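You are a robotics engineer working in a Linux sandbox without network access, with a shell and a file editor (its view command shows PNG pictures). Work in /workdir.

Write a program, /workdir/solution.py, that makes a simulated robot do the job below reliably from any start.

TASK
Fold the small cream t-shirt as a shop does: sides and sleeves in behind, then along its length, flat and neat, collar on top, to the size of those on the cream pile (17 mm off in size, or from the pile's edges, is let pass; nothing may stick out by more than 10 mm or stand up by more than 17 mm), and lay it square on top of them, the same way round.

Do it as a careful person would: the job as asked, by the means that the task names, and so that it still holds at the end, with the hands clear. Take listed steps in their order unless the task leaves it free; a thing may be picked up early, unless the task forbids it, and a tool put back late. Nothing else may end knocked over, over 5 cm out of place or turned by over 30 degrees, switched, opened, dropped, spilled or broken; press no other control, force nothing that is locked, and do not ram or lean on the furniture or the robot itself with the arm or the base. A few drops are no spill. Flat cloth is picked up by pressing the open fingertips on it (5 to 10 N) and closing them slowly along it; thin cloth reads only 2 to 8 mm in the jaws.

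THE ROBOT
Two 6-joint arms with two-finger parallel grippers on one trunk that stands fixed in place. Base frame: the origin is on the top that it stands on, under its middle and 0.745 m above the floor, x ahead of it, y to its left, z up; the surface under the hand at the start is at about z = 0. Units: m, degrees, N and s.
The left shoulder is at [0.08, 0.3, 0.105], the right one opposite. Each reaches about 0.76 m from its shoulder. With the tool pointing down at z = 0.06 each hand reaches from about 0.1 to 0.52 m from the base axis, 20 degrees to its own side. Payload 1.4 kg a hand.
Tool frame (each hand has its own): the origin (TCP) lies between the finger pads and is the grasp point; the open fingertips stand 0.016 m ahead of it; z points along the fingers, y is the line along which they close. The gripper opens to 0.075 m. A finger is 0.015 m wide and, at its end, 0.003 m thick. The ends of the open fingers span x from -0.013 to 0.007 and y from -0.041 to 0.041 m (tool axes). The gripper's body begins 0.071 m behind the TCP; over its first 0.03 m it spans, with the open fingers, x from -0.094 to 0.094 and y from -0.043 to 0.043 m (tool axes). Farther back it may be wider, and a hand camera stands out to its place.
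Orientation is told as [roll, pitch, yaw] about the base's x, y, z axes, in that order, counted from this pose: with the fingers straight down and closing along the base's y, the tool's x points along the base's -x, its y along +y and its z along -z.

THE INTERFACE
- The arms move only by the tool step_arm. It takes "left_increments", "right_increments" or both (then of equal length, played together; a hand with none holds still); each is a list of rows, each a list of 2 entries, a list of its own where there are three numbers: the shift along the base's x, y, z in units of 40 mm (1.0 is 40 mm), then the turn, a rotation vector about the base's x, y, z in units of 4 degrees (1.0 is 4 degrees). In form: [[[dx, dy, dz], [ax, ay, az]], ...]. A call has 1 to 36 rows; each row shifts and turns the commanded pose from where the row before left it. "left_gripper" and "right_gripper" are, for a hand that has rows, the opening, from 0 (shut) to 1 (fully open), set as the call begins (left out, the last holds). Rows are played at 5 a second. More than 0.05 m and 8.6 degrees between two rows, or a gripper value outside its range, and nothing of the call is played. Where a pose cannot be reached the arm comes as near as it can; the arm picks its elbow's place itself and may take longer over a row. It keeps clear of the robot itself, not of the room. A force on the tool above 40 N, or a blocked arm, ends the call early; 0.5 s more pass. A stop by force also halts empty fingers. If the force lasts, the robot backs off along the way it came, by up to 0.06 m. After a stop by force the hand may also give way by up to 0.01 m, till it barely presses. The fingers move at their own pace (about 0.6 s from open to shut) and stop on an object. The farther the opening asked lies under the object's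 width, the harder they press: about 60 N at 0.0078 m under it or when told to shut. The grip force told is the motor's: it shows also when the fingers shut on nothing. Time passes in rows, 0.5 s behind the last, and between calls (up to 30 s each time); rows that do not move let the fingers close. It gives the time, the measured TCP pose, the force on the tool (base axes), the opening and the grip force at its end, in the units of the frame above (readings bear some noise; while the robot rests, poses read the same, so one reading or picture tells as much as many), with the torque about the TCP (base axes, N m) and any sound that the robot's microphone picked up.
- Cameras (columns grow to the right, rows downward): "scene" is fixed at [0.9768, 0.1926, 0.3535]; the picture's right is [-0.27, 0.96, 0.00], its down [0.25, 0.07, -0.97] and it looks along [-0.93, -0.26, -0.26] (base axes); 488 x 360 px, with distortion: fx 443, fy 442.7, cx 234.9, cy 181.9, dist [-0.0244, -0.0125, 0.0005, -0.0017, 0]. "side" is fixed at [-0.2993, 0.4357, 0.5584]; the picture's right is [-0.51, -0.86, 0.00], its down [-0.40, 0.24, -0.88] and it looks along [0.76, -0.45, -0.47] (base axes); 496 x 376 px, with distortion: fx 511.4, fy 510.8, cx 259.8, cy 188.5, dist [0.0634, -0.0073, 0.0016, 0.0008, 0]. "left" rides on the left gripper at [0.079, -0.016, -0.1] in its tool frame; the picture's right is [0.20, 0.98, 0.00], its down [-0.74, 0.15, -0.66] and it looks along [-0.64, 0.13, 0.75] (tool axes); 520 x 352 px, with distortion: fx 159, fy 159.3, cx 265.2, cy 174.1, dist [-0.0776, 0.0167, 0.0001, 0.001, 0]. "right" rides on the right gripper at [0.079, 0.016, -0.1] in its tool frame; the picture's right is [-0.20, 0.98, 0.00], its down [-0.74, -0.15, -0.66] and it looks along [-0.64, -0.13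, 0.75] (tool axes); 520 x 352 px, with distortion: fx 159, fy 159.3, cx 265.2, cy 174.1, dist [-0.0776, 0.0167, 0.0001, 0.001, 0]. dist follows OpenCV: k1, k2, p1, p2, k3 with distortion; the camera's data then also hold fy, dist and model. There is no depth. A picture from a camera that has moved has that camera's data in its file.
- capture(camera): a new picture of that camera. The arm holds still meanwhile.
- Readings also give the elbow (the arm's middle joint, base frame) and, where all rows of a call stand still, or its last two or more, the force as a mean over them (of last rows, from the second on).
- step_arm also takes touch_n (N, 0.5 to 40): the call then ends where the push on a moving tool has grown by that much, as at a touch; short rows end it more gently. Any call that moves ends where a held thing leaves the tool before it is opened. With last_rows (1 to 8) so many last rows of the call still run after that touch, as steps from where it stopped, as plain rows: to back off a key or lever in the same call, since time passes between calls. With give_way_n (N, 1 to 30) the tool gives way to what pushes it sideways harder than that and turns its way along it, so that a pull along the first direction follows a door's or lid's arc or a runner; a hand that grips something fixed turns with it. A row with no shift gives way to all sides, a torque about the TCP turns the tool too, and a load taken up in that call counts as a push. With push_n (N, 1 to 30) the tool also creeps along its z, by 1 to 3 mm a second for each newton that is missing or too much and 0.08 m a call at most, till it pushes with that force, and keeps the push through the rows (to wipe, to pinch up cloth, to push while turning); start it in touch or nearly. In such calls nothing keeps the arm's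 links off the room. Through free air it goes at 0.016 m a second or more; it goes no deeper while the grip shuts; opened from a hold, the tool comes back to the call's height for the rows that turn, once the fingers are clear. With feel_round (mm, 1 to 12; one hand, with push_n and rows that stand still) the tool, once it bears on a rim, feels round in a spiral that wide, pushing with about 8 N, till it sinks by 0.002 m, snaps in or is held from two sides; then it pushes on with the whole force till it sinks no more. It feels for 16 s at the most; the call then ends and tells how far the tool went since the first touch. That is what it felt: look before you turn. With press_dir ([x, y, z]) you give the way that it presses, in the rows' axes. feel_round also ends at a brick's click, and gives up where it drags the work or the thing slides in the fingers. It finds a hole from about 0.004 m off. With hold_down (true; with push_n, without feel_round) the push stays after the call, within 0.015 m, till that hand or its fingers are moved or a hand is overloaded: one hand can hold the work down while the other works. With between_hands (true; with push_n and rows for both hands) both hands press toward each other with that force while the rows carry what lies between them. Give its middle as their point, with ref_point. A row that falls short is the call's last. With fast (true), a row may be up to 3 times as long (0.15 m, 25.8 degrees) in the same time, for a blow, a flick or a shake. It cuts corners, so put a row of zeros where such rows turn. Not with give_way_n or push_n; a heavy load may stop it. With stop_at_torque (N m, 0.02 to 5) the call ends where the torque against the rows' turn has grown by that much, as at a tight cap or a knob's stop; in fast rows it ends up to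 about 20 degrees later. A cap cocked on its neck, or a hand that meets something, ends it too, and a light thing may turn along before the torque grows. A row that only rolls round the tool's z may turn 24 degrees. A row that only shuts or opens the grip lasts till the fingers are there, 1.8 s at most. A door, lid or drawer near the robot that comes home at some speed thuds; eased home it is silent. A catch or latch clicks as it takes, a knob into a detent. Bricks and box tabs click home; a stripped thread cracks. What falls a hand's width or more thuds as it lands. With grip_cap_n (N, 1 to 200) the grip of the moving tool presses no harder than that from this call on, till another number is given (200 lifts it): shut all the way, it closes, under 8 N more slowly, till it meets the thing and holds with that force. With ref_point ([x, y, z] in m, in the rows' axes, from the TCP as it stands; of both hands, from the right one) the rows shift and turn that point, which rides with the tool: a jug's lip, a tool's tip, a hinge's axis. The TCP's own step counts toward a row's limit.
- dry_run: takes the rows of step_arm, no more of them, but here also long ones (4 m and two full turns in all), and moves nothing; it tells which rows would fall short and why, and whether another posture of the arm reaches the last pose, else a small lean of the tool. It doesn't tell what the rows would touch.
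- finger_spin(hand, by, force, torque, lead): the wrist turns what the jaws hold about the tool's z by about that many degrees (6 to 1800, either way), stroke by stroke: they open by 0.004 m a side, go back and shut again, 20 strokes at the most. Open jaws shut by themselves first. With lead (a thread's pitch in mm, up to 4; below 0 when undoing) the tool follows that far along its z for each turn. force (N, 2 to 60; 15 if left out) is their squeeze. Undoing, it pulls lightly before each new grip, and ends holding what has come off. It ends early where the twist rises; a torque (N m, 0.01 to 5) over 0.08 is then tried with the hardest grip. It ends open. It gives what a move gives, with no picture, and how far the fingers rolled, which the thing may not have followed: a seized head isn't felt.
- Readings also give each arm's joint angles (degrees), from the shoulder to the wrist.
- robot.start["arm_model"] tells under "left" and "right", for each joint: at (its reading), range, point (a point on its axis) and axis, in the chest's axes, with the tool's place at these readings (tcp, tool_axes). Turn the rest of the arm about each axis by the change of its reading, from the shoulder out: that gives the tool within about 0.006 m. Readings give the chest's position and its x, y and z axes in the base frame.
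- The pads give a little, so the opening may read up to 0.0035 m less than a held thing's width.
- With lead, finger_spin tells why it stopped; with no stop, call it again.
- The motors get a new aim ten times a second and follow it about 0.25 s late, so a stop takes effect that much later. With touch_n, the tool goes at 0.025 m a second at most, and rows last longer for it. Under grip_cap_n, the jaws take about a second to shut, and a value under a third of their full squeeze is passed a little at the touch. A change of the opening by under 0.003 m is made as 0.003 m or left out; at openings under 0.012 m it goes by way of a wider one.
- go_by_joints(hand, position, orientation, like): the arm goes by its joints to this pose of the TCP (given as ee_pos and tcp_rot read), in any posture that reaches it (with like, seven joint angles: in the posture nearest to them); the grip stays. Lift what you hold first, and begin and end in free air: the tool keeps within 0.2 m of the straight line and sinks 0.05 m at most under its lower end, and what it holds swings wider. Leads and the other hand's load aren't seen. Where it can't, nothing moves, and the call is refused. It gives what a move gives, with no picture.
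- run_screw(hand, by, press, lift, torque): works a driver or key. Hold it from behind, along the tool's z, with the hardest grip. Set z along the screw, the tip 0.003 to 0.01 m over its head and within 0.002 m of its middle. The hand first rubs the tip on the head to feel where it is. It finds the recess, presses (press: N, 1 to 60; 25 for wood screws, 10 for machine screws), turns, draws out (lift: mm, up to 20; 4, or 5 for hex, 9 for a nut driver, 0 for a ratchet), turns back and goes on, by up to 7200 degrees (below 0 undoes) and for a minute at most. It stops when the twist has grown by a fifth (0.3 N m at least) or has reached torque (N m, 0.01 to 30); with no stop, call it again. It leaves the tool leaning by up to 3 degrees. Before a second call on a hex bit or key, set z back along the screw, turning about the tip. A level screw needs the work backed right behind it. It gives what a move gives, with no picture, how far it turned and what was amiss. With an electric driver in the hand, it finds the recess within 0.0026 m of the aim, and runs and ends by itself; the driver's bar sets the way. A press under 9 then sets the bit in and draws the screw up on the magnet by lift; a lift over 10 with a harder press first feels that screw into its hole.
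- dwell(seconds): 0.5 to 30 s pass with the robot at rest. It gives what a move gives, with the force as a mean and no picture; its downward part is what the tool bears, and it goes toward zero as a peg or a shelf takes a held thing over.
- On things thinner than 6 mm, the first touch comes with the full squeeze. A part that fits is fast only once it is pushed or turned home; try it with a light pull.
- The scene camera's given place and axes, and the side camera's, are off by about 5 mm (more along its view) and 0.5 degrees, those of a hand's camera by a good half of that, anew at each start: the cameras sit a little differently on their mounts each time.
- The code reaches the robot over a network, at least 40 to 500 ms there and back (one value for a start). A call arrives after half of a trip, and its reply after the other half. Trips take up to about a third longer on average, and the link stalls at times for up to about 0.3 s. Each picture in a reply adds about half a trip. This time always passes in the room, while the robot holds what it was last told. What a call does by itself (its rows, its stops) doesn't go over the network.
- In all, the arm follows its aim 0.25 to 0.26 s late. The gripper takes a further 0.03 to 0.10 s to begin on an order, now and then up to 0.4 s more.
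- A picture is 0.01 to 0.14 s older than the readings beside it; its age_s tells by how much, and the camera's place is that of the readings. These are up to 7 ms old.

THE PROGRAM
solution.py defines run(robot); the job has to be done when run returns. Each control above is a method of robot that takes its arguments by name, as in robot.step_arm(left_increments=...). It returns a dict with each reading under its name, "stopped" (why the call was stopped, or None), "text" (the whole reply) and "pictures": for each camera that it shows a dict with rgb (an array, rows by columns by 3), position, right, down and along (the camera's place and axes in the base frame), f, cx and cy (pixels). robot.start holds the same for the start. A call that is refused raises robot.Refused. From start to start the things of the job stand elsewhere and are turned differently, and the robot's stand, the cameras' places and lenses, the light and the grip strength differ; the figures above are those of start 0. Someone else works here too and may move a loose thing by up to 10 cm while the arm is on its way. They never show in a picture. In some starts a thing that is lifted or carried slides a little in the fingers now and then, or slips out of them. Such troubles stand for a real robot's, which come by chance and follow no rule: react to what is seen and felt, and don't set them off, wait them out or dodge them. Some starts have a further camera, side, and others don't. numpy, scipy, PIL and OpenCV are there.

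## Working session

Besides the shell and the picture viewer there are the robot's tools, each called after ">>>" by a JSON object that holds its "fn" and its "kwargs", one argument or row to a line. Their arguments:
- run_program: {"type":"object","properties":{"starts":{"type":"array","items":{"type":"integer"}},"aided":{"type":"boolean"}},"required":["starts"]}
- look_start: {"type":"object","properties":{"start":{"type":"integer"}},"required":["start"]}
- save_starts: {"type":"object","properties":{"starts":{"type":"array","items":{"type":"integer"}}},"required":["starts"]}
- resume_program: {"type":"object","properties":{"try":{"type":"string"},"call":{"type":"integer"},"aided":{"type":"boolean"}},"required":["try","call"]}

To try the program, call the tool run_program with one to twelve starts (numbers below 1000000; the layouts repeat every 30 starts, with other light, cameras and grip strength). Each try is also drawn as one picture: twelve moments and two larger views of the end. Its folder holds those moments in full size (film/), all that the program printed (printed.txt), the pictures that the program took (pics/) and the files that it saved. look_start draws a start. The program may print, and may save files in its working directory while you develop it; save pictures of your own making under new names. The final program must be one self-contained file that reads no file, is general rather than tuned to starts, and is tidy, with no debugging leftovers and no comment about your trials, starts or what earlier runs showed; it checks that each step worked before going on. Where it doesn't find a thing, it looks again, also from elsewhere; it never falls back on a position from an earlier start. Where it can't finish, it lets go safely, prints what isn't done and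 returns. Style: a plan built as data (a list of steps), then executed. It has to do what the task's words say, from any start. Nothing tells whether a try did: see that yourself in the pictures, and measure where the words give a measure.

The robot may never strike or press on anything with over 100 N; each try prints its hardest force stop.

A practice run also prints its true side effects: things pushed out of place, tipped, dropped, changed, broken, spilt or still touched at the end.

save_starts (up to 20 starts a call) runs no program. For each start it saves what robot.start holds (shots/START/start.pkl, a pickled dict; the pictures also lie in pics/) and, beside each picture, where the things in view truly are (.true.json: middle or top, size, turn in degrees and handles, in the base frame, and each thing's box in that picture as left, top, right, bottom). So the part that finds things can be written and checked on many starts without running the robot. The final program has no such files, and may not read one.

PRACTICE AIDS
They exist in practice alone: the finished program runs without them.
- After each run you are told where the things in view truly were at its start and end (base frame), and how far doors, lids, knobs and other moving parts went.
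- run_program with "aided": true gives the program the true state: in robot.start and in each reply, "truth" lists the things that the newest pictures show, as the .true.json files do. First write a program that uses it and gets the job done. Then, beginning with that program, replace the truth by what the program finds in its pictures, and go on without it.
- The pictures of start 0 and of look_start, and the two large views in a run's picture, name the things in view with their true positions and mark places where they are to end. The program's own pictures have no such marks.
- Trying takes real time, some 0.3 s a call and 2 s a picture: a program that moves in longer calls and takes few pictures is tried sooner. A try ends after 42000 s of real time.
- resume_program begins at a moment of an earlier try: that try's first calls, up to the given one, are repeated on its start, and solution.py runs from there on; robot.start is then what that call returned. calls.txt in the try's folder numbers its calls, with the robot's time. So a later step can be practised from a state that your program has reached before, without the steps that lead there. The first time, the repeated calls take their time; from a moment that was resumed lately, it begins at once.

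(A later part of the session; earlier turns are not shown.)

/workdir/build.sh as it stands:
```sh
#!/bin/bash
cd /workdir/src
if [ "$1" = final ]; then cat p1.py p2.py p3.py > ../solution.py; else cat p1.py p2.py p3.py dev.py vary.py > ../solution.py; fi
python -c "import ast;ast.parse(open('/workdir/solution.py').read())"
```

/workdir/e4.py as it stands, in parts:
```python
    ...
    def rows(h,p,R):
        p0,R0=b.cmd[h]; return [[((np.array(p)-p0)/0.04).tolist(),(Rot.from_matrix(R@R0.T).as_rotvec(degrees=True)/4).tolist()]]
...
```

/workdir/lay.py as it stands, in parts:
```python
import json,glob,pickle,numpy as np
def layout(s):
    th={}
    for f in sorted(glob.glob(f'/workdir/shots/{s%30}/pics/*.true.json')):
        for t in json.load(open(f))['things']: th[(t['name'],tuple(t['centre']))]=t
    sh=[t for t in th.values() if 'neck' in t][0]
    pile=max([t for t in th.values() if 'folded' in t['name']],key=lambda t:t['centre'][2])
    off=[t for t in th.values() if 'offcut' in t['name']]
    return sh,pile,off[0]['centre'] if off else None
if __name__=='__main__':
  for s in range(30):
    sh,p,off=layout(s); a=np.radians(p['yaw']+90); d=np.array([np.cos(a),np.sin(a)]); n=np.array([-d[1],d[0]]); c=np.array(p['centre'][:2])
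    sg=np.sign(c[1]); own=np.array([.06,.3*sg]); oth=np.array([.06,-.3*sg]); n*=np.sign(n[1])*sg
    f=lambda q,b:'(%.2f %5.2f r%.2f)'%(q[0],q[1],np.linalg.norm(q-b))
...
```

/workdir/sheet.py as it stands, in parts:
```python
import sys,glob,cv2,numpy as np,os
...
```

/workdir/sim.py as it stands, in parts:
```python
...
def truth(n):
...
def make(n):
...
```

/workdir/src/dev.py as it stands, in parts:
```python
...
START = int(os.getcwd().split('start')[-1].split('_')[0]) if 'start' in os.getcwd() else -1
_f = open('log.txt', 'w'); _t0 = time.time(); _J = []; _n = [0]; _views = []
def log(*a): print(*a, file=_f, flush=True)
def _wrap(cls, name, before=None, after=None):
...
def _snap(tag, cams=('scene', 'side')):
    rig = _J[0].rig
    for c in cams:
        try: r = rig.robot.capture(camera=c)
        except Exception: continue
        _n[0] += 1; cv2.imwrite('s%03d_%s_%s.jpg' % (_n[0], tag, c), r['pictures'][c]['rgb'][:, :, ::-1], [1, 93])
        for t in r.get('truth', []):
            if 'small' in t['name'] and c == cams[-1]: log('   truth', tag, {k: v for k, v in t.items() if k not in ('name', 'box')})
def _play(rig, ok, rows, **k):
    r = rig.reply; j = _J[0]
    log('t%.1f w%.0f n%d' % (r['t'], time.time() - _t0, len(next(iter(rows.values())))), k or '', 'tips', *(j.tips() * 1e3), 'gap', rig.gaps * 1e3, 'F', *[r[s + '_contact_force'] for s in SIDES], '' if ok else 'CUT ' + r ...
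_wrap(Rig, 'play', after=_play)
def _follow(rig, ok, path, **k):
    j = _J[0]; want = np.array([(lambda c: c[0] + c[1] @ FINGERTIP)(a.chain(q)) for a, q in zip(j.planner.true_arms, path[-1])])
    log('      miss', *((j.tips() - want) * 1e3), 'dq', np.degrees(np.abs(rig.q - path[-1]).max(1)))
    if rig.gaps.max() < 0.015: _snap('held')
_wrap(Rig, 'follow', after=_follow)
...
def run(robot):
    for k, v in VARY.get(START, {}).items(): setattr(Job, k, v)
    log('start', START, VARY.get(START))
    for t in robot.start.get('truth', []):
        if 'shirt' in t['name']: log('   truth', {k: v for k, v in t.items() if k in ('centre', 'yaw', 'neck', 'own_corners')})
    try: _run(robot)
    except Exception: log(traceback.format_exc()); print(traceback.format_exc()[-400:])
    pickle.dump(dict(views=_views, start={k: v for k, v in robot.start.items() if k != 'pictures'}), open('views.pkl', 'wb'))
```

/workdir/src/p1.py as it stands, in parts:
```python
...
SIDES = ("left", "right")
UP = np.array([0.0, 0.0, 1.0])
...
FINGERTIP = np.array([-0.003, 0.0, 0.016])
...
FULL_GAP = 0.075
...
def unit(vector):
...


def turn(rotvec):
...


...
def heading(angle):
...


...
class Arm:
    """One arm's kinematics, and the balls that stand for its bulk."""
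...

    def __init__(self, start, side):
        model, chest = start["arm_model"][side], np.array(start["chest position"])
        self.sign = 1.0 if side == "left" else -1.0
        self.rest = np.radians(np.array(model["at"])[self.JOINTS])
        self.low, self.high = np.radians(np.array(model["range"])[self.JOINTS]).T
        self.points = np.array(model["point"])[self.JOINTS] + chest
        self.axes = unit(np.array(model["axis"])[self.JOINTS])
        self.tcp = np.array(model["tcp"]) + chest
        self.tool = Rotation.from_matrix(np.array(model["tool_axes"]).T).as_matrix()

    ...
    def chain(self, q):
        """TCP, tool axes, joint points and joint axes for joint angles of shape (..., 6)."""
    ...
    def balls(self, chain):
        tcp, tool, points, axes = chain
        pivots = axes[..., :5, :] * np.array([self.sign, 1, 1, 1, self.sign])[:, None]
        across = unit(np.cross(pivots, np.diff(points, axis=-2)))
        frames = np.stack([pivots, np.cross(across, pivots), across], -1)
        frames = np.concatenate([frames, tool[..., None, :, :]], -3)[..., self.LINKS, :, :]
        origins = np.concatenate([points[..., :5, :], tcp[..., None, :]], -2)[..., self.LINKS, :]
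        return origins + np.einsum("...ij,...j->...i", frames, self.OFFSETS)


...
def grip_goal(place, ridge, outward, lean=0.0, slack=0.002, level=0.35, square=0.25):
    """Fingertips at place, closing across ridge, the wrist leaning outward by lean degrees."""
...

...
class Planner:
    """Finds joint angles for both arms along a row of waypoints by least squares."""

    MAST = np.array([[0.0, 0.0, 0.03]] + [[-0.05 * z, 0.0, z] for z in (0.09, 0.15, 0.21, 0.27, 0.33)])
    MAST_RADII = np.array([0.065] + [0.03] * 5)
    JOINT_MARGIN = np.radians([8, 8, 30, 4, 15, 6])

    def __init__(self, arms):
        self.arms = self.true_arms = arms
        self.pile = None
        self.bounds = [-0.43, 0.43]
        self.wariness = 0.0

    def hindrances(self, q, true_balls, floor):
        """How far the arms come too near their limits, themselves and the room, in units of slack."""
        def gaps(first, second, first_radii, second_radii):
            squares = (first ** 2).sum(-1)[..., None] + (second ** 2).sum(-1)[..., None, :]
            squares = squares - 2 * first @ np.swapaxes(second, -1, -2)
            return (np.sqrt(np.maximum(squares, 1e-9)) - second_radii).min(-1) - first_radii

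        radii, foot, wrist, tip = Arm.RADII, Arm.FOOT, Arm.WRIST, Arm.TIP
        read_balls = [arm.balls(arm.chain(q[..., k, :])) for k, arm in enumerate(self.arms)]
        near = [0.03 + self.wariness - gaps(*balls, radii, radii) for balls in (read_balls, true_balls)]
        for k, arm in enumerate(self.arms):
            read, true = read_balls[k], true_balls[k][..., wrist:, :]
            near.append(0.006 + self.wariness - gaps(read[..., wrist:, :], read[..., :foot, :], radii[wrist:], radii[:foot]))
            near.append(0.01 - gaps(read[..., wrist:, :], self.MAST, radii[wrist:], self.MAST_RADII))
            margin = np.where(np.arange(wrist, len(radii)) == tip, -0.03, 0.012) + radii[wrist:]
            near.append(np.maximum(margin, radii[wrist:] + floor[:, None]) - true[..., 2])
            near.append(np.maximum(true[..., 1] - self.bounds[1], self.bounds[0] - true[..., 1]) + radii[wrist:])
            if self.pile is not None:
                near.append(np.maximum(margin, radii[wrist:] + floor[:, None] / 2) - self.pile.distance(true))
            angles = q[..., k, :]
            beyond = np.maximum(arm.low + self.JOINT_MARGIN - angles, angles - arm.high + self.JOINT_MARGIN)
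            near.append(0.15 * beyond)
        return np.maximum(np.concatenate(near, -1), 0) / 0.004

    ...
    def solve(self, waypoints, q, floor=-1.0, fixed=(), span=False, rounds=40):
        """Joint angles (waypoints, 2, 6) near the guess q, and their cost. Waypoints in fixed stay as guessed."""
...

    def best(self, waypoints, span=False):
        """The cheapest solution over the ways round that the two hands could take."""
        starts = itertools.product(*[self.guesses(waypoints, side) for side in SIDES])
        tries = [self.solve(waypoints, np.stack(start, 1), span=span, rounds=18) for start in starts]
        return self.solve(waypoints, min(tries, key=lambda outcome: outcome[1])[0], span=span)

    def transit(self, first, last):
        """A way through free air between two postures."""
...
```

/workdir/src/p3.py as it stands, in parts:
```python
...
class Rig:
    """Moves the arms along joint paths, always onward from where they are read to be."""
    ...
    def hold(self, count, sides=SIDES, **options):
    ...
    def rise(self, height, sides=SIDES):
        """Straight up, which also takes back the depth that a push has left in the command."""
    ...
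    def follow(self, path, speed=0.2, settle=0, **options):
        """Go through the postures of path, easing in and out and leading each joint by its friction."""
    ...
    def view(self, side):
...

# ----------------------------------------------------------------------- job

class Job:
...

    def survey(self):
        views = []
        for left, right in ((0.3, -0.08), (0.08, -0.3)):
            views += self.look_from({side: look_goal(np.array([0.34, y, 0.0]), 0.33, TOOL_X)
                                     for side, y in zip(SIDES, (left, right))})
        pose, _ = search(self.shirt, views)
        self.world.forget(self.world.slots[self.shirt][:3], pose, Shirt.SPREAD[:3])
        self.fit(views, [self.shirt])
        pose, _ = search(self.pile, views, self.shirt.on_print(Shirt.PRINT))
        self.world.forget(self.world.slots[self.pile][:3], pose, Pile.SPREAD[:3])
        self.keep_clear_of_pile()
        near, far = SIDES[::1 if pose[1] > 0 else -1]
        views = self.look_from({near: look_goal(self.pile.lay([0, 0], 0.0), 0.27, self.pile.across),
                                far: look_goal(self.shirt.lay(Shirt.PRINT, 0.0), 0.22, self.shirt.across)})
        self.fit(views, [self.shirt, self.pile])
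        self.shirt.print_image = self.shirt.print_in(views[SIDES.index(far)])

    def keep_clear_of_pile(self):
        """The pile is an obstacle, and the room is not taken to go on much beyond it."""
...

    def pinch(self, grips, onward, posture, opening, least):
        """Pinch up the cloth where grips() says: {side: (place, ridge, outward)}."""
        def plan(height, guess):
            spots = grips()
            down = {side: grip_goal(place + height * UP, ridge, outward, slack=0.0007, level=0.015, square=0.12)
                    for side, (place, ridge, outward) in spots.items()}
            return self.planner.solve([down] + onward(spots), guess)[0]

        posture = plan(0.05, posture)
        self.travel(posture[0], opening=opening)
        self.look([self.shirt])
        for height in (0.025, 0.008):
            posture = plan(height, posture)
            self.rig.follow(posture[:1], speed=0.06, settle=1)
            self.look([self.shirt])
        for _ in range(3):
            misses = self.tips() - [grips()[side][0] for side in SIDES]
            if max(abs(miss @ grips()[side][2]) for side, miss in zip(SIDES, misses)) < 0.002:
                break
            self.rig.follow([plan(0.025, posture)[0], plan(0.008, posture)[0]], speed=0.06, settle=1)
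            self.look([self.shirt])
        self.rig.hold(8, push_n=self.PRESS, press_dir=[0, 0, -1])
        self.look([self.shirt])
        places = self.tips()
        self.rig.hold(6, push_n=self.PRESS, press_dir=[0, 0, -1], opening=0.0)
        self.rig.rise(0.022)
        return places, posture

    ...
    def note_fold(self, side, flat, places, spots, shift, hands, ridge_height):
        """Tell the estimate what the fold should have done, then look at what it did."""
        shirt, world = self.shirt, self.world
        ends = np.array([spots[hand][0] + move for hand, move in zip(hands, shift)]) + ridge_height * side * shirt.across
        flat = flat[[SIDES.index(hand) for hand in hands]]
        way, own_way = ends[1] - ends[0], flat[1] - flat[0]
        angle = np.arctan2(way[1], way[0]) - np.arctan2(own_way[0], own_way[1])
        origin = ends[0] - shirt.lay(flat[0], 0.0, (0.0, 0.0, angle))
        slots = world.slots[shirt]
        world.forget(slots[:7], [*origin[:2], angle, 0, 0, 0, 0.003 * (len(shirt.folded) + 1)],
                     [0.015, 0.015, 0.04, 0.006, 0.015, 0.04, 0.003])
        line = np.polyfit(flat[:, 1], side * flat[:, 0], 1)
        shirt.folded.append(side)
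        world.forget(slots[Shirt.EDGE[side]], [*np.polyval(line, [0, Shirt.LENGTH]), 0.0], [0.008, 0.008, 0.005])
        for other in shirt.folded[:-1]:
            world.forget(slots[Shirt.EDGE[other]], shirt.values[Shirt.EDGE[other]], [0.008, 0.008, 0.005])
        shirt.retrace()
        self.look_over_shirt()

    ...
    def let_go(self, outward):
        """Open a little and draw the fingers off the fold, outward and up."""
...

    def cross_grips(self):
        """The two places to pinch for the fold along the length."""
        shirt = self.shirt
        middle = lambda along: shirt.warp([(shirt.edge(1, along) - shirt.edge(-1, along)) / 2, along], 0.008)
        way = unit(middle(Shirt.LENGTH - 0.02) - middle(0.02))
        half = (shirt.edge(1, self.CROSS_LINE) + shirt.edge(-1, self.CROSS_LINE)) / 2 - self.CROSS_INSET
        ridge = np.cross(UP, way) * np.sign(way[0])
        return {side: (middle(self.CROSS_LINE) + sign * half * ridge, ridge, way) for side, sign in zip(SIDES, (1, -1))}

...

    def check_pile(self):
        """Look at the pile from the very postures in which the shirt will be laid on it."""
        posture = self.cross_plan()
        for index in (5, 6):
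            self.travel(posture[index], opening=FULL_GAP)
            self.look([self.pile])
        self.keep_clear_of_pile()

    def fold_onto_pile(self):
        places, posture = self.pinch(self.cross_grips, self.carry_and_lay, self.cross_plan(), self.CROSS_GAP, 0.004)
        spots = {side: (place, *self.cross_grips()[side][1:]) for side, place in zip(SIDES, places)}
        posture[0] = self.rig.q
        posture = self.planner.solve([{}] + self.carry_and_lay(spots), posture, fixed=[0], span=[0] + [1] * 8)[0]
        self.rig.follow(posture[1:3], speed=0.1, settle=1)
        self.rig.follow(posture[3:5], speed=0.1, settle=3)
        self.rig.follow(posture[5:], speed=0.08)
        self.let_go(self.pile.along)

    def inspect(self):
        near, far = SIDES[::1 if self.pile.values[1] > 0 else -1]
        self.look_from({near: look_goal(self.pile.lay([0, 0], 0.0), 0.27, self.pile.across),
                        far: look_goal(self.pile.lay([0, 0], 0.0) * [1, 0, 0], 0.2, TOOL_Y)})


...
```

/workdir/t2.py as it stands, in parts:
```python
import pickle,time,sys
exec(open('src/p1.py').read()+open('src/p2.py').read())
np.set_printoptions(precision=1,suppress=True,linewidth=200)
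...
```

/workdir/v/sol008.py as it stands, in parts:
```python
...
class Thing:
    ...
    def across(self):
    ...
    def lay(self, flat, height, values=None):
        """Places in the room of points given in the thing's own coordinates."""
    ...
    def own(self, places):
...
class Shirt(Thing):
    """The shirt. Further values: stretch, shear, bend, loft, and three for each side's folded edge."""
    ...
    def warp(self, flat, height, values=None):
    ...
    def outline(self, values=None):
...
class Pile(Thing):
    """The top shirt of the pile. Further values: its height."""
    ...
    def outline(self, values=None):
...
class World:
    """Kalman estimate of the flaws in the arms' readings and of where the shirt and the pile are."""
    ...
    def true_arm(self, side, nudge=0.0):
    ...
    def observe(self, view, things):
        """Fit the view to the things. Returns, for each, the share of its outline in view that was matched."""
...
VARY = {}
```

```bash
cd /workdir && python - <<'E'
s=open('src/p1.py').read()
a=s.index('    BALLS = '); b=s.index('    def __init__(self, start, side):')
s=s[:a]+'''    # Link, place in the link's axes and radius (mm), from the foot outward.
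    BALLS = np.array([
        (0, 29, 0, 0, 55), (1, 3, 10, 0, 58), (1, 2, 67, -2, 45), (1, 0, 125, -2, 41), (1, 0, 199, 2, 48),
        (1, 9, 257, -3, 53), (1, -14, 262, 1, 48), (2, 28, 35, -43, 59), (2, -26, 31, -48, 60), (2, 0, 85, -42, 47),
        (2, 0, 141, -31, 41), (2, 0, 195, -14, 42), (2, 0, 251, 4, 53), (3, 0, 87, -24, 40), (3, 0, 86, 20, 34),
        (4, -42, 3, 0, 37), (4, -32, 27, -4, 27), (5, -85, 45, -62, 13), (5, -85, -45, -62, 13), (5, -45, 0, -80, 25),
        (5, -8, 45, -64, 20), (5, -8, -45, -64, 20), (5, 34, -13, -124, 8), (5, 88, -17, -110, 17),
        (5, -10, 0, -37, 24), (5, -3, 0, 0, 20)])
    LINKS, OFFSETS, RADII = BALLS[:, 0], BALLS[:, 1:4] / 1000, BALLS[:, 4] / 1000
    UPPER, WRIST = LINKS <= 1, LINKS >= 3

'''+s[b:]
s=s.replace("frames = np.concatenate([frames, tool[..., None, :, :]], -3)[..., self.LINKS, :, :]","frames = np.concatenate([frames, tool[..., None, :, :] * [1, self.sign, 1]], -3)[..., self.LINKS, :, :]")
a=s.index('    MAST = '); b=s.index('    JOINT_MARGIN')
s=s[:a]+'''    MAST = np.array([(-0.08 * z, 0.0, z) for z in (0.025, 0.085, 0.14, 0.2, 0.26, 0.32)])
    MAST_RADII = np.array([0.06, 0.04, 0.026, 0.025, 0.025, 0.025])
'''+s[b:]
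a=s.index('        radii, foot, wrist, tip ='); b=s.index('            angles = q[..., k, :]')
s=s[:a]+'''        radii, upper, wrist = Arm.RADII, Arm.UPPER, Arm.WRIST
        read_balls = [arm.balls(arm.chain(q[..., k, :])) for k, arm in enumerate(self.arms)]
        near = [room + self.wariness - gaps(*balls, radii, radii) for room, balls in ((0.016, read_balls), (0.008, true_balls))]
        margin = radii[wrist] + 0.008
        margin[-1] = -0.02
        for k, arm in enumerate(self.arms):
            read, true = read_balls[k], true_balls[k][..., wrist, :]
            for others, sizes in ((read[..., upper, :], radii[upper]), (self.MAST, self.MAST_RADII)):
                near.append(0.01 + self.wariness - gaps(read[..., wrist, :], others, radii[wrist], sizes))
            near.append(np.maximum(margin, radii[wrist] + floor[:, None]) - true[..., 2])
            near.append(np.maximum(true[..., 1] - self.bounds[1], self.bounds[0] - true[..., 1]) + radii[wrist])
            if self.pile is not None:
                near.append(np.maximum(margin, radii[wrist] + floor[:, None] / 2) - self.pile.distance(true))
'''+s[b:]
s=s.replace("beyond = np.maximum(arm.low + self.JOINT_MARGIN - angles, angles - arm.high + self.JOINT_MARGIN)\n            near.append(0.15 * beyond)","beyond = np.maximum(arm.low - angles, angles - arm.high) + self.JOINT_MARGIN\n            near.append(0.15 * beyond + self.wariness / 2)")
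open('src/p1.py','w').write(s)

s=open('src/p3.py').read()
a=s.index('# ----------------------------------------------------------------------- job')
head=s[:a]
body='''# --------------------------------------------------------------------- folds

# A place to pinch, the line of the fold through it, and the way out over the folded edge.
Spot = namedtuple("Spot", "place ridge outward")


class SideFold:
    """How the two hands fold one side of the shirt in behind."""

    OPENING, THINNEST = 0.045, 0.0024
    ALONG, ACROSS, LIFTS = (0.04, 0.405), (0.096, 0.088), (0.17, 0.115)
    LEAN = 30

    def __init__(self, shirt, side, hands, edge=None):
        """hands are those for the collar and the hem; edge is a line (y at x = 0.4, slope) to draw the fold to."""
        self.shirt, self.side, self.hands, self.edge = shirt, side, hands, edge

    def spots(self):
        shirt = self.shirt
        places = shirt.warp(np.column_stack([self.side * np.array(self.ACROSS), self.ALONG]), 0.003)
        return {hand: Spot(place, shirt.along, self.side * shirt.across) for hand, place in zip(self.hands, places)}

    def ends(self, spots):
        """Where the pinched places come to lie."""
        if self.edge is None:
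            return spots
        places = np.array([spots[hand].place for hand in self.hands])
        middle, (_, ridge, outward) = places.mean(0), spots[self.hands[0]]
        y, slope = self.edge
        distance = max(0.0, (y + slope * (middle[0] - 0.4) - middle[1]) / outward[1])
        swing = turn(UP * np.clip(np.arctan(slope) - np.arctan(ridge[1] / ridge[0]), -2 * distance, 2 * distance))
        return {hand: Spot(middle + distance * outward + swing @ (place - middle), swing @ ridge, swing @ outward)
                for hand, place in zip(self.hands, places)}

    def waypoints(self, spots):
        """Up and inward till the side hangs, then down and outward over it."""
        def raised(share, **options):
            return {hand: grip_goal(spots[hand].place + share * lift * (UP - spots[hand].outward), *spots[hand][1:], **options)
                    for hand, lift in zip(self.hands, self.LIFTS)}

        laid = {hand: grip_goal(place + 0.012 * UP, ridge, outward, self.LEAN)
                for hand, (place, ridge, outward) in self.ends(spots).items()}
        return [raised(0.5, slack=0.008), raised(1.0, slack=0.004), raised(0.55, slack=0.004),
                raised(0.15, slack=0.003, lean=self.LEAN / 2), laid]


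class LengthFold:
    """How the two hands fold the hem half in behind, laying the shirt on the pile."""

    OPENING, THINNEST = 0.05, 0.004
    LINE, INSET = 0.226, 0.02

    def __init__(self, shirt, pile):
        self.shirt, self.pile = shirt, pile

    def spots(self):
        shirt = self.shirt
        collar, middle, hem = (shirt.warp([(shirt.edge(1, along) - shirt.edge(-1, along)) / 2, along], 0.008)
                               for along in (0.02, self.LINE, Shirt.LENGTH - 0.02))
        way = unit(hem - collar)
        half = (shirt.edge(1, self.LINE) + shirt.edge(-1, self.LINE)) / 2 - self.INSET
        ridge = np.cross(UP, way) * np.sign(way[0])
        return {side: Spot(middle + sign * half * ridge, ridge, way) for side, sign in zip(SIDES, (1, -1))}

    def waypoints(self, spots):
        """Up till both halves hang, over to the pile's collar, then down and on to its folded edge."""
        pile = self.pile
        (first, ridge, way), second = spots["left"], spots["right"].place
        start, half = (first + second) / 2 * [1, 1, 0], np.linalg.norm(first - second) / 2
        pile_ridge = pile.across * np.sign(pile.across @ ridge)
        ridge_height = self.OPENING / 2 - 0.003
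        hang = self.LINE + 0.01 - ridge_height
        end = pile.lay([0, Pile.LENGTH / 2 - ridge_height], pile.top)

        def pair(middle, share, **options):
            line, outward = unit(ridge + share * (pile_ridge - ridge)), unit(way + share * (pile.along - way))
            return {side: grip_goal(middle + sign * half * line, line, outward, **options) for side, sign in zip(SIDES, (1, -1))}

        over = end - (hang + 0.01) * pile.along + (hang + 0.015) * UP
        wide = np.array([0.03, 0.03, 0.006])
        return [pair(start + 0.12 * UP, 0, slack=0.008), pair(start + (hang + 0.02) * UP, 0, slack=wide),
                pair((start + over) / 2 * [1, 1, 0] + (over[2] + 0.005) * UP, 0.5, slack=wide), pair(over, 1, slack=0.005),
                pair(end - (hang - 0.04) * pile.along + (hang - 0.02) * UP, 1, slack=0.004),
                pair(end - 0.11 * pile.along + 0.11 * UP, 1, slack=0.004),
                pair(end - 0.04 * pile.along + 0.045 * UP, 1, slack=0.003), pair(end + 0.02 * UP, 1, lean=25)]


def whole_way(fold, height=0.0):
    """The waypoints of a fold, from the open fingers at that height over its spots."""
    spots = fold.spots()
    down = {side: grip_goal(place + height * UP, ridge, outward, slack=0.0007, level=0.015, square=0.12)
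            for side, (place, ridge, outward) in spots.items()}
    return [down] + fold.waypoints(spots)


# ----------------------------------------------------------------------- job

class Job:
    """The steps of the job."""

    PRESS = 7.0
    BERTHS = (0.0, 0.01, 0.02)
    EDGE, SLOPE = 0.06, -0.15

    def __init__(self, robot):
        self.rig = Rig(robot)
        self.world = World(self.rig.arms)
        self.planner = Planner(self.rig.arms)
        self.shirt, self.pile = self.world.shirt, self.world.pile

    def tips(self):
        """Where the fingertips truly are."""
        chains = [arm.chain(q) for arm, q in zip(self.planner.true_arms, self.rig.q)]
        return np.array([tcp + tool @ FINGERTIP for tcp, tool, _, _ in chains])

    def travel(self, posture, **options):
        """Through free air to a posture, with a wider berth each time that the way is cut short."""
        for berth in self.BERTHS:
            self.planner.wariness = berth + 0.008
            arrived = self.rig.follow(self.planner.transit(self.rig.q, posture), speed=0.22, settle=1, **options)
            self.planner.wariness = 0.0
            if arrived:
                return

    def carry(self, waypoints, postures, count, **options):
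        """Go through the first count of the waypoints, the cloth taut between the hands. Returns what is left."""
        for berth in self.BERTHS:
            self.planner.wariness = berth
            postures = self.planner.solve([{}] + waypoints, np.concatenate([[self.rig.q], postures]), fixed=[0],
                                          span=[0] + [1] * len(waypoints))[0]
            self.planner.wariness = 0.0
            if self.rig.follow(postures[1:count + 1], **options):
                return waypoints[count:], postures[count + 1:]
            halfway = (postures[:count] + postures[1:count + 1]) / 2
            passed = np.abs(halfway - self.rig.q).sum((1, 2)).argmin()
            waypoints, postures, count = waypoints[passed:], postures[passed + 1:], count - passed
        return waypoints[count:], postures[count:]

    def fit(self, views, things):
        shares = [self.world.observe(view, things) for view in views]
        self.planner.true_arms = [self.world.true_arm(side) for side in SIDES]
        return np.array(shares)

    def look(self, things):
        return self.fit([self.rig.view(side) for side in SIDES], things)

    def look_from(self, goals):
        self.planner.wariness = 0.01
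        posture = self.planner.best([goals], near=self.rig.q)[0][0]
        self.travel(posture, opening=FULL_GAP)
        return [self.rig.view(side) for side in SIDES]

'''
a=s.index('    def survey(self):'); b=s.index('    def pinch(self')
body+=s[a:b]+'''    def pinch(self, fold, postures):
        """Pinch up the cloth at the fold's spots. Returns the spots as they were met, and the postures to go on."""
        def over(height):
            postures[:] = self.planner.solve(whole_way(fold, height), postures)[0]
            return postures[0].copy()

        self.travel(over(0.05), opening=fold.OPENING)
        self.look([self.shirt])
        for height in (0.025, 0.008):
            self.rig.follow([over(height)], speed=0.06, settle=1)
            self.look([self.shirt])
        for _ in range(3):
            spots = fold.spots()
            if max(abs((tip - spots[side].place) @ spots[side].outward) for side, tip in zip(SIDES, self.tips())) < 0.002:
                break
            self.rig.follow([over(0.025), over(0.008)], speed=0.06, settle=1)
            self.look([self.shirt])
        self.rig.hold(8, push_n=self.PRESS, press_dir=[0, 0, -1])
        self.look([self.shirt])
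        spots = fold.spots()
        met = {side: spots[side]._replace(place=np.r_[tip[:2], spots[side].place[2]]) for side, tip in zip(SIDES, self.tips())}
        self.rig.hold(6, push_n=self.PRESS, press_dir=[0, 0, -1], opening=0.0)
        self.rig.rise(0.022)
        return met, postures[1:]

    def fold_side(self, next_to_pile):
        shirt, toward = self.shirt, np.sign(self.pile.values[1])
        side = int(np.sign(shirt.across[1]) * toward * (1 if next_to_pile else -1))
        edge = (toward * min(self.EDGE, np.abs(self.pile.outline()[:, 1]).min() - 0.07), toward * self.SLOPE)
        folds = [SideFold(shirt, side, hands, edge if next_to_pile else None) for hands in (SIDES, SIDES[::-1])]
        fold, postures, _ = min(((fold, *self.planner.best(whole_way(fold))) for fold in folds), key=lambda plan: plan[2])
        spots, postures = self.pinch(fold, postures)
        rest = self.carry(fold.waypoints(spots), postures, 2, speed=0.12, settle=1)
        self.carry(*rest, 3, speed=0.1)
        ends = fold.ends(spots)
        self.let_go(ends["left"].outward)
        self.note_fold(fold, spots, ends)

    def note_fold(self, fold, spots, ends):
        """Tell the estimate what the fold should have done, then look at what it did."""
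        shirt, world, side = self.shirt, self.world, fold.side
        flat = shirt.own(np.array([spots[hand].place for hand in fold.hands]))
        ends = np.array([ends[hand].place + (fold.OPENING / 2 - 0.003) * ends[hand].outward for hand in fold.hands])
'''
a=s.index('        way, own_way = ends[1]'); b=s.index('    def cross_grips')
body+=s[a:b]+'''    def check_pile(self):
        """Look at the pile from the very postures in which the shirt will be laid on it."""
        postures = self.planner.best(whole_way(LengthFold(self.shirt, self.pile)), span=True)[0]
        for index in (5, 6):
            self.travel(postures[index], opening=FULL_GAP)
            self.look([self.pile])
        self.keep_clear_of_pile()

    def fold_onto_pile(self):
        fold = LengthFold(self.shirt, self.pile)
        spots, postures = self.pinch(fold, self.planner.best(whole_way(fold), span=True)[0])
        rest = self.carry(fold.waypoints(spots), postures, 2, speed=0.1, settle=1)
        rest = self.carry(*rest, 2, speed=0.1, settle=3)
        self.carry(*rest, 4, speed=0.08)
        self.let_go(self.pile.along)

'''+s[s.index('    def inspect(self)'):]
open('src/p3.py','w').write(head+body)
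s=open('src/p1.py').read()
s=s.replace('''    def best(self, waypoints, span=False):
        """The cheapest solution over the ways round that the two hands could take."""''','''    def best(self, waypoints, span=False, near=None):
        """The cheapest solution over the ways round that the two hands could take, favouring a posture if given."""''')
s=s.replace('''        return self.solve(waypoints, min(tries, key=lambda outcome: outcome[1])[0], span=span)''','''        costs = [cost + (0 if near is None else 0.5 * np.sum((q[0] - near) ** 2)) for q, cost in tries]
        return self.solve(waypoints, tries[np.argmin(costs)][0], span=span)''')
open('src/p1.py','w').write(s)
E
cat > t9.py <<'E'
from sim import *
n=int(sys.argv[1]); R,j=make(n); sh=j.shirt; tw=np.sign(j.pile.values[1]); far=np.cos(sh.values[2])<0
print([ (np.array(truth(k)[0][:2])+.217*heading(truth(k)[0][2])[:2]).round(2)[0].item() for k in range(30)])
for xc in map(float,sys.argv[2:]):
  print('xc',xc,'rows: slope -.3..+.1; cols: centre y -0.12..0.04')
  for sl in (-.3,-.15,0,.15):
    o=''
    for yc in (-.12,-.08,-.04,0,.04):
        a=np.arctan(sl*tw)+np.pi*far; c=np.array([xc,yc*tw])-.217*heading(a)[:2]; sh.values[:3]=[*c,a]; sh.values[7:]=[.1,.088,0]*2
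        side=int(-np.sign(sh.across[1])*tw); c2=[j.planner.best(whole_way(SideFold(sh,side,h)))[1] for h in (SIDES,SIDES[::-1])]
        c3=j.planner.best(whole_way(LengthFold(sh,j.pile)),span=True)[1]; o+='%4.0f%s/%3.0f '%(min(c2),'lr'[np.argmin(c2)],c3)
    print(o,flush=True)
E
export OMP_NUM_THREADS=1 OPENBLAS_NUM_THREADS=1; (python t9.py 1 .39 .45 > v/o0 & python t9.py 12 .33 .38 >v/o1; wait); cat v/o0; tail -n +2 v/o1
```

```text
[0.36, 0.42, 0.31, 0.41, 0.36, 0.41, 0.43, 0.37, 0.34, 0.38, 0.38, 0.35, 0.33, 0.39, 0.4, 0.31, 0.41, 0.35, 0.36, 0.35, 0.33, 0.37, 0.39, 0.38, 0.4, 0.39, 0.39, 0.38, 0.37, 0.33]
xc 0.39 rows: slope -.3..+.1; cols: centre y -0.12..0.04
  12r/ 41   11r/ 39   12r/ 37   13r/ 36   15r/ 35 
  20r/ 41   12r/ 40   12r/ 38   14r/ 37   15l/ 36 
  44r/ 42   27r/ 40   18r/ 39   14r/ 38   15l/ 37 
  47r/ 44   40r/ 42   29l/ 40   18l/ 39   15l/ 38 
xc 0.45 rows: slope -.3..+.1; cols: centre y -0.12..0.04
  17r/ 41   14r/ 39   15r/ 37   16r/ 35   19r/ 34 
  24r/ 41   18r/ 39   17r/ 37   17r/ 36   19r/ 35 
  51r/ 42   36r/ 40   27r/ 38   19r/ 37   21r/ 36 
  66r/ 43   53r/ 41   38r/ 40   43r/ 38   25l/ 37 
xc 0.33 rows: slope -.3..+.1; cols: centre y -0.12..0.04
   9r/ 60    9r/ 57    9r/ 53   10r/ 50   12r/ 48 
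  17r/ 62   10r/ 58    9r/ 54   10r/ 51   11r/ 48 
  34r/ 63   14r/ 59   10r/ 56   11r/ 53   12r/ 50 
  41r/ 64   22r/ 60   17r/ 57   16l/ 54   13r/ 52 
xc 0.38 rows: slope -.3..+.1; cols: centre y -0.12..0.04
  11r/ 59   10r/ 56   10r/ 52   11r/ 50   12r/ 47 
  17r/ 61   13r/ 56   10r/ 53   11r/ 50   13r/ 47 
  48r/ 62   24r/ 58   13r/ 55   12r/ 52   14r/ 49 
  51r/ 63   38r/ 59   28l/ 56   19r/ 53   17l/ 51 
```

```bash
cd /workdir && sed -i 's/EDGE, SLOPE = 0.06, -0.15/EDGE, SLOPE = 0.05, -0.15/' src/p3.py && python - <<'E'
s=open('src/dev.py').read()
s=s.replace("_views = []","_views = []; _calls = []; _truth = []")
s=s.replace('''        for t in r.get('truth', []):
            if 'small' in t['name'] and c == cams[-1]: log('   truth', tag, {k: v for k, v in t.items() if k not in ('name', 'box')})''','''        if 'truth' in r: _truth.append((_n[0], tag, r['truth']))''')
a=s.index('def _play('); b=s.index('def _follow(')
s=s[:a]+'''def _before(rig, rows, **k): _calls.append(dict(q0=rig.q.copy(), pose0=list(rig.poses), trail=rig.trailing.copy(), rows=rows, k=k))
def _play(rig, ok, rows, **k):
    r = rig.reply; j = _J[0]; _calls[-1].update(q1=rig.q.copy(), pose1=list(rig.poses), ok=ok, text=r['text'])
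    why = '' if ok else 'CUT %s ' % r['stopped'] + ' / '.join(l for l in r['text'].split('\\n') if 'reach' in l or 'stop' in l or 'sound' in l)
    log('t%.0f w%.0f n%d' % (r['t'], time.time() - _t0, len(next(iter(rows.values())))), *('%s=%s' % (a[:4], b) for a, b in k.items() if a != 'press_dir'), 'tips', *(j.tips() * 1e3), 'gap', rig.gaps * 1e3, 'Fz', *[r[s + '_contact_force'][2] for s in SIDES], why)
_wrap(Rig, 'play', before=_before, after=_play)
'''+s[b:]
s=s.replace("    if rig.gaps.max() < 0.015: _snap('held')","    _calls[-1]['path'] = np.array(path)\n    if rig.gaps.max() < 0.015: _snap('held')")
s=s.replace("dict(views=_views,","dict(views=_views, calls=_calls, truth=_truth,")
s=s.replace("for k, v in VARY.get(START, {}).items(): setattr(Job, k, v)","for k, v in VARY.get(START, {}).items(): setattr(globals()[k.split('.')[0]], k.split('.')[1], v)")
open('src/dev.py','w').write(s)
E
./build.sh; export OMP_NUM_THREADS=1 OPENBLAS_NUM_THREADS=1; (timeout 400 python sim.py v/tr0.pkl $(seq 0 14) > v/o0 2>&1 &  timeout 400 python sim.py v/tr1.pkl $(seq 15 29) > v/o1 2>&1; wait); cat v/o0 v/o1 | tr '\n' ';'
```

```text
0 464 5s;1 379 5s;2 402 4s;3 498 4s;4 449 4s;5 507 6s;6 367 6s;7 512 6s;8 499 5s;9 498 5s;10 479 4s;11 502 5s;12 449 5s;13 475 5s;14 496 5s;15 443 5s;16 485 6s;17 378 4s;18 511 5s;19 500 5s;20 473 4s;21 470 5s;22 506 5s;23 447 4s;24 487 4s;25 494 5s;26 501 6s;27 496 4s;28 491 6s;29 488 5s;
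```

>>> {"fn": "run_program", "kwargs": {
  "starts": [1,9,20,12,18,6],
  "aided": true
}}

```text
start 1: the program ran to its end; ended at 175 s after 110 calls; force stops 0; side effects: none; picture: runs/012_start1/film.png
truly, at the start (base frame, m): small cream t-shirt middle [0.431, -0.182, 0.002], its own corners (two of the hem, then the upper outer ends) [[0.222, 0.012, 0.002], [0.181, -0.318, 0.002], [0.513, -0.446, 0.003], [0.576, 0.054, 0.003]], the middle of its top edge [0.632, -0.207, 0.002], 100% lying open; folded cream t-shirt middle [0.364, 0.249, 0.031], turned -106.0 degrees; folded cream t-shirt middle [0.36, 0.242, 0.01], turned -109.0 degrees; paper offcut middle [0.28, -0.63, 0.015], its own corners [[0.223, -0.595, 0.015], [0.218, -0.655, 0.015], [0.337, -0.665, 0.015], [0.342, -0.605, 0.015]], 100% lying open
truly, at the end (base frame, m): small cream t-shirt middle [0.363, 0.258, 0.053], its own corners (two of the hem, then the upper outer ends) [[0.436, 0.332, 0.004], [0.391, 0.143, 0.048], [0.426, 0.252, 0.046], [0.44, 0.282, 0.043]], the middle of its top edge [0.485, 0.242, 0.041], 33% lying open; folded cream t-shirt middle [0.364, 0.249, 0.031], turned -106.0 degrees; folded cream t-shirt middle [0.36, 0.242, 0.01], turned -109.0 degrees

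start 9: the program ran to its end; ended at 143 s after 109 calls; force stops 0; side effects: none; picture: runs/012_start9/film.png
truly, at the start (base frame, m): small cream t-shirt middle [0.396, -0.146, 0.002], its own corners (two of the hem, then the upper outer ends) [[0.183, 0.044, 0.002], [0.148, -0.287, 0.002], [0.483, -0.408, 0.003], [0.537, 0.093, 0.003]], the middle of its top edge [0.598, -0.167, 0.002], 100% lying open; folded cream t-shirt middle [0.305, 0.273, 0.031], turned -83.0 degrees; folded cream t-shirt middle [0.307, 0.269, 0.01], turned -85.0 degrees; paper offcut middle [0.28, -0.58, 0.015], its own corners [[0.223, -0.545, 0.015], [0.218, -0.605, 0.015], [0.337, -0.615, 0.015], [0.342, -0.555, 0.015]], 100% lying open; desk fan middle [0.702, -0.595, 0.215], turned -20.0 degrees
truly, at the end (base frame, m): small cream t-shirt middle [0.309, 0.286, 0.05], its own corners (two of the hem, then the upper outer ends) [[0.352, 0.366, 0.005], [0.385, 0.242, 0.049], [0.37, 0.309, 0.045], [0.359, 0.366, 0.042]], the middle of its top edge [0.425, 0.297, 0.025], 34% lying open; folded cream t-shirt middle [0.305, 0.273, 0.031], turned -83.0 degrees; folded cream t-shirt middle [0.307, 0.269, 0.01], turned -85.0 degrees
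truly, parts that move: desk fan vanes turns from 0 (shut) to 180 (open) degrees: 0 at the start, 0 to 0 on the way, 0 at the end

start 20: the program ran to its end; ended at 194 s after 126 calls; force stops 1, the hardest at 42 N; side effects: none; picture: runs/012_start20/film.png
truly, at the start (base frame, m): small cream t-shirt middle [0.318, 0.12, 0.002], its own corners (two of the hem, then the upper outer ends) [[0.559, -0.033, 0.002], [0.539, 0.299, 0.002], [0.189, 0.365, 0.003], [0.218, -0.139, 0.003]], the middle of its top edge [0.115, 0.108, 0.002], 100% lying open; folded cream t-shirt middle [0.466, -0.206, 0.031], turned 74.0 degrees; folded cream t-shirt middle [0.471, -0.198, 0.01], turned 71.0 degrees; paper offcut middle [0.42, 0.58, 0.015], its own corners [[0.477, 0.545, 0.015], [0.482, 0.605, 0.015], [0.363, 0.615, 0.015], [0.358, 0.555, 0.015]], 100% lying open; blank watercolour sheet middle [0.405, 0.73, 0.015], its own corners [[0.495, 0.675, 0.015], [0.489, 0.794, 0.015], [0.315, 0.785, 0.015], [0.321, 0.666, 0.015]], 100% lying open
truly, at the end (base frame, m): small cream t-shirt middle [0.377, -0.373, 0.017], its own corners (two of the hem, then the upper outer ends) [[0.299, -0.184, 0.002], [0.201, -0.313, 0.017], [0.383, -0.328, 0.03], [0.262, -0.395, 0.004]], the middle of its top edge [0.494, -0.383, 0.013], 32% lying open; folded cream t-shirt middle [0.467, -0.206, 0.031], turned 74.0 degrees; folded cream t-shirt middle [0.471, -0.198, 0.01], turned 71.0 degrees

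start 12: the program ran to its end; ended at 185 s after 110 calls; force stops 0; side effects: none; picture: runs/012_start12/film.png
truly, at the start (base frame, m): small cream t-shirt middle [0.319, 0.065, 0.002], its own corners (two of the hem, then the upper outer ends) [[0.552, -0.1, 0.002], [0.549, 0.233, 0.002], [0.202, 0.316, 0.003], [0.206, -0.188, 0.003]], the middle of its top edge [0.116, 0.064, 0.002], 100% lying open; folded cream t-shirt middle [0.375, -0.373, 0.031], turned 98.0 degrees; folded cream t-shirt middle [0.373, -0.37, 0.01], turned 96.0 degrees; paper offcut middle [0.37, 0.53, 0.015], its own corners [[0.427, 0.495, 0.015], [0.432, 0.555, 0.015], [0.313, 0.565, 0.015], [0.308, 0.505, 0.015]], 100% lying open; blank watercolour sheet middle [0.355, 0.68, 0.015], its own corners [[0.445, 0.625, 0.015], [0.439, 0.744, 0.015], [0.265, 0.735, 0.015], [0.271, 0.616, 0.015]], 100% lying open
truly, at the end (base frame, m): small cream t-shirt middle [0.391, -0.386, 0.054], its own corners (two of the hem, then the upper outer ends) [[0.371, -0.463, 0.002], [0.325, -0.333, 0.048], [0.327, -0.389, 0.043], [0.36, -0.492, 0.001]], the middle of its top edge [0.259, -0.391, 0.043], 34% lying open; folded cream t-shirt middle [0.375, -0.373, 0.031], turned 98.0 degrees; folded cream t-shirt middle [0.373, -0.37, 0.01], turned 96.0 degrees

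start 18: the program ran to its end; ended at 167 s after 114 calls; force stops 1, the hardest at 51 N; side effects: none; picture: runs/012_start18/film.png
truly, at the start (base frame, m): small cream t-shirt middle [0.374, -0.066, 0.002], its own corners (two of the hem, then the upper outer ends) [[0.127, 0.075, 0.002], [0.161, -0.256, 0.002], [0.514, -0.306, 0.003], [0.462, 0.196, 0.003]], the middle of its top edge [0.576, -0.046, 0.002], 100% lying open; folded cream t-shirt middle [0.275, 0.348, 0.031], turned -90.0 degrees; folded cream t-shirt middle [0.274, 0.339, 0.01], turned -92.0 degrees; paper offcut middle [0.23, -0.53, 0.015], its own corners [[0.173, -0.495, 0.015], [0.168, -0.555, 0.015], [0.287, -0.565, 0.015], [0.292, -0.505, 0.015]], 100% lying open; desk fan middle [0.652, -0.545, 0.215], turned -20.0 degrees; desk fan speed dial middle [0.628, -0.611, 0.062], turned to 0.0 degrees (shut 0.0, open 120.0); desk fan vanes middle [0.637, -0.585, 0.28], turned to 0.0 degrees (shut 0.0, open 180.0); blank watercolour sheet middle [0.245, -0.68, 0.015], its own corners [[0.155, -0.625, 0.015], [0.161, -0.744, 0.015], [0.335, -0.735, 0.015], [0.329, -0.616, 0.015]], 100% lying open
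truly, at the end (base frame, m): small cream t-shirt middle [0.254, 0.361, 0.05], its own corners (two of the hem, then the upper outer ends) [[0.283, 0.434, 0.006], [0.319, 0.3, 0.046], [0.297, 0.353, 0.046], [0.313, 0.444, 0.039]], the middle of its top edge [0.383, 0.363, 0.043], 36% lying open; folded cream t-shirt middle [0.275, 0.348, 0.031], turned -90.0 degrees; folded cream t-shirt middle [0.274, 0.339, 0.01], turned -92.0 degrees
truly, parts that move: desk fan speed dial turns from 0 (shut) to 120 (open) degrees: 0 at the start, 0 to 0 on the way, 0 at the end; desk fan vanes turns from 0 (shut) to 180 (open) degrees: 0 at the start, 0 to 0 on the way, 0 at the end

start 6: the program ran to its end; ended at 170 s after 109 calls; force stops 0; side effects: none; picture: runs/012_start6/film.png
truly, at the start (base frame, m): small cream t-shirt middle [0.44, -0.145, 0.002], its own corners (two of the hem, then the upper outer ends) [[0.22, 0.036, 0.002], [0.198, -0.296, 0.002], [0.537, -0.405, 0.003], [0.572, 0.099, 0.003]], the middle of its top edge [0.643, -0.159, 0.002], 100% lying open; folded cream t-shirt middle [0.252, 0.23, 0.031], turned -81.0 degrees; folded cream t-shirt middle [0.254, 0.227, 0.01], turned -83.0 degrees; paper offcut middle [0.28, -0.58, 0.015], its own corners [[0.223, -0.545, 0.015], [0.218, -0.605, 0.015], [0.337, -0.615, 0.015], [0.342, -0.555, 0.015]], 100% lying open; desk fan middle [0.702, -0.595, 0.215], turned -20.0 degrees
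truly, at the end (base frame, m): small cream t-shirt middle [0.247, 0.23, 0.053], its own corners (two of the hem, then the upper outer ends) [[0.286, 0.344, 0.029], [0.359, 0.152, 0.06], [0.308, 0.269, 0.046], [0.3, 0.299, 0.044]], the middle of its top edge [0.357, 0.276, 0.043], 32% lying open; folded cream t-shirt middle [0.252, 0.23, 0.031], turned -81.0 degrees; folded cream t-shirt middle [0.254, 0.227, 0.01], turned -83.0 degrees
```

```bash
cd /workdir && python sheet.py v/a.jpg 4 480 $(for s in 1 9 12 18; do ls runs/012_start$s/s*_fold_side.jpg runs/012_start$s/s*_fold_scene.jpg 2>/dev/null | sort | tail -2; ls runs/012_start$s/s*_end_{left,right}.jpg | head -$([ $s = 12 ] && echo 2 || echo 1) | tail -1; ls runs/012_start$s/s*_end_scene.jpg; done)
```

```text
(no output)
```

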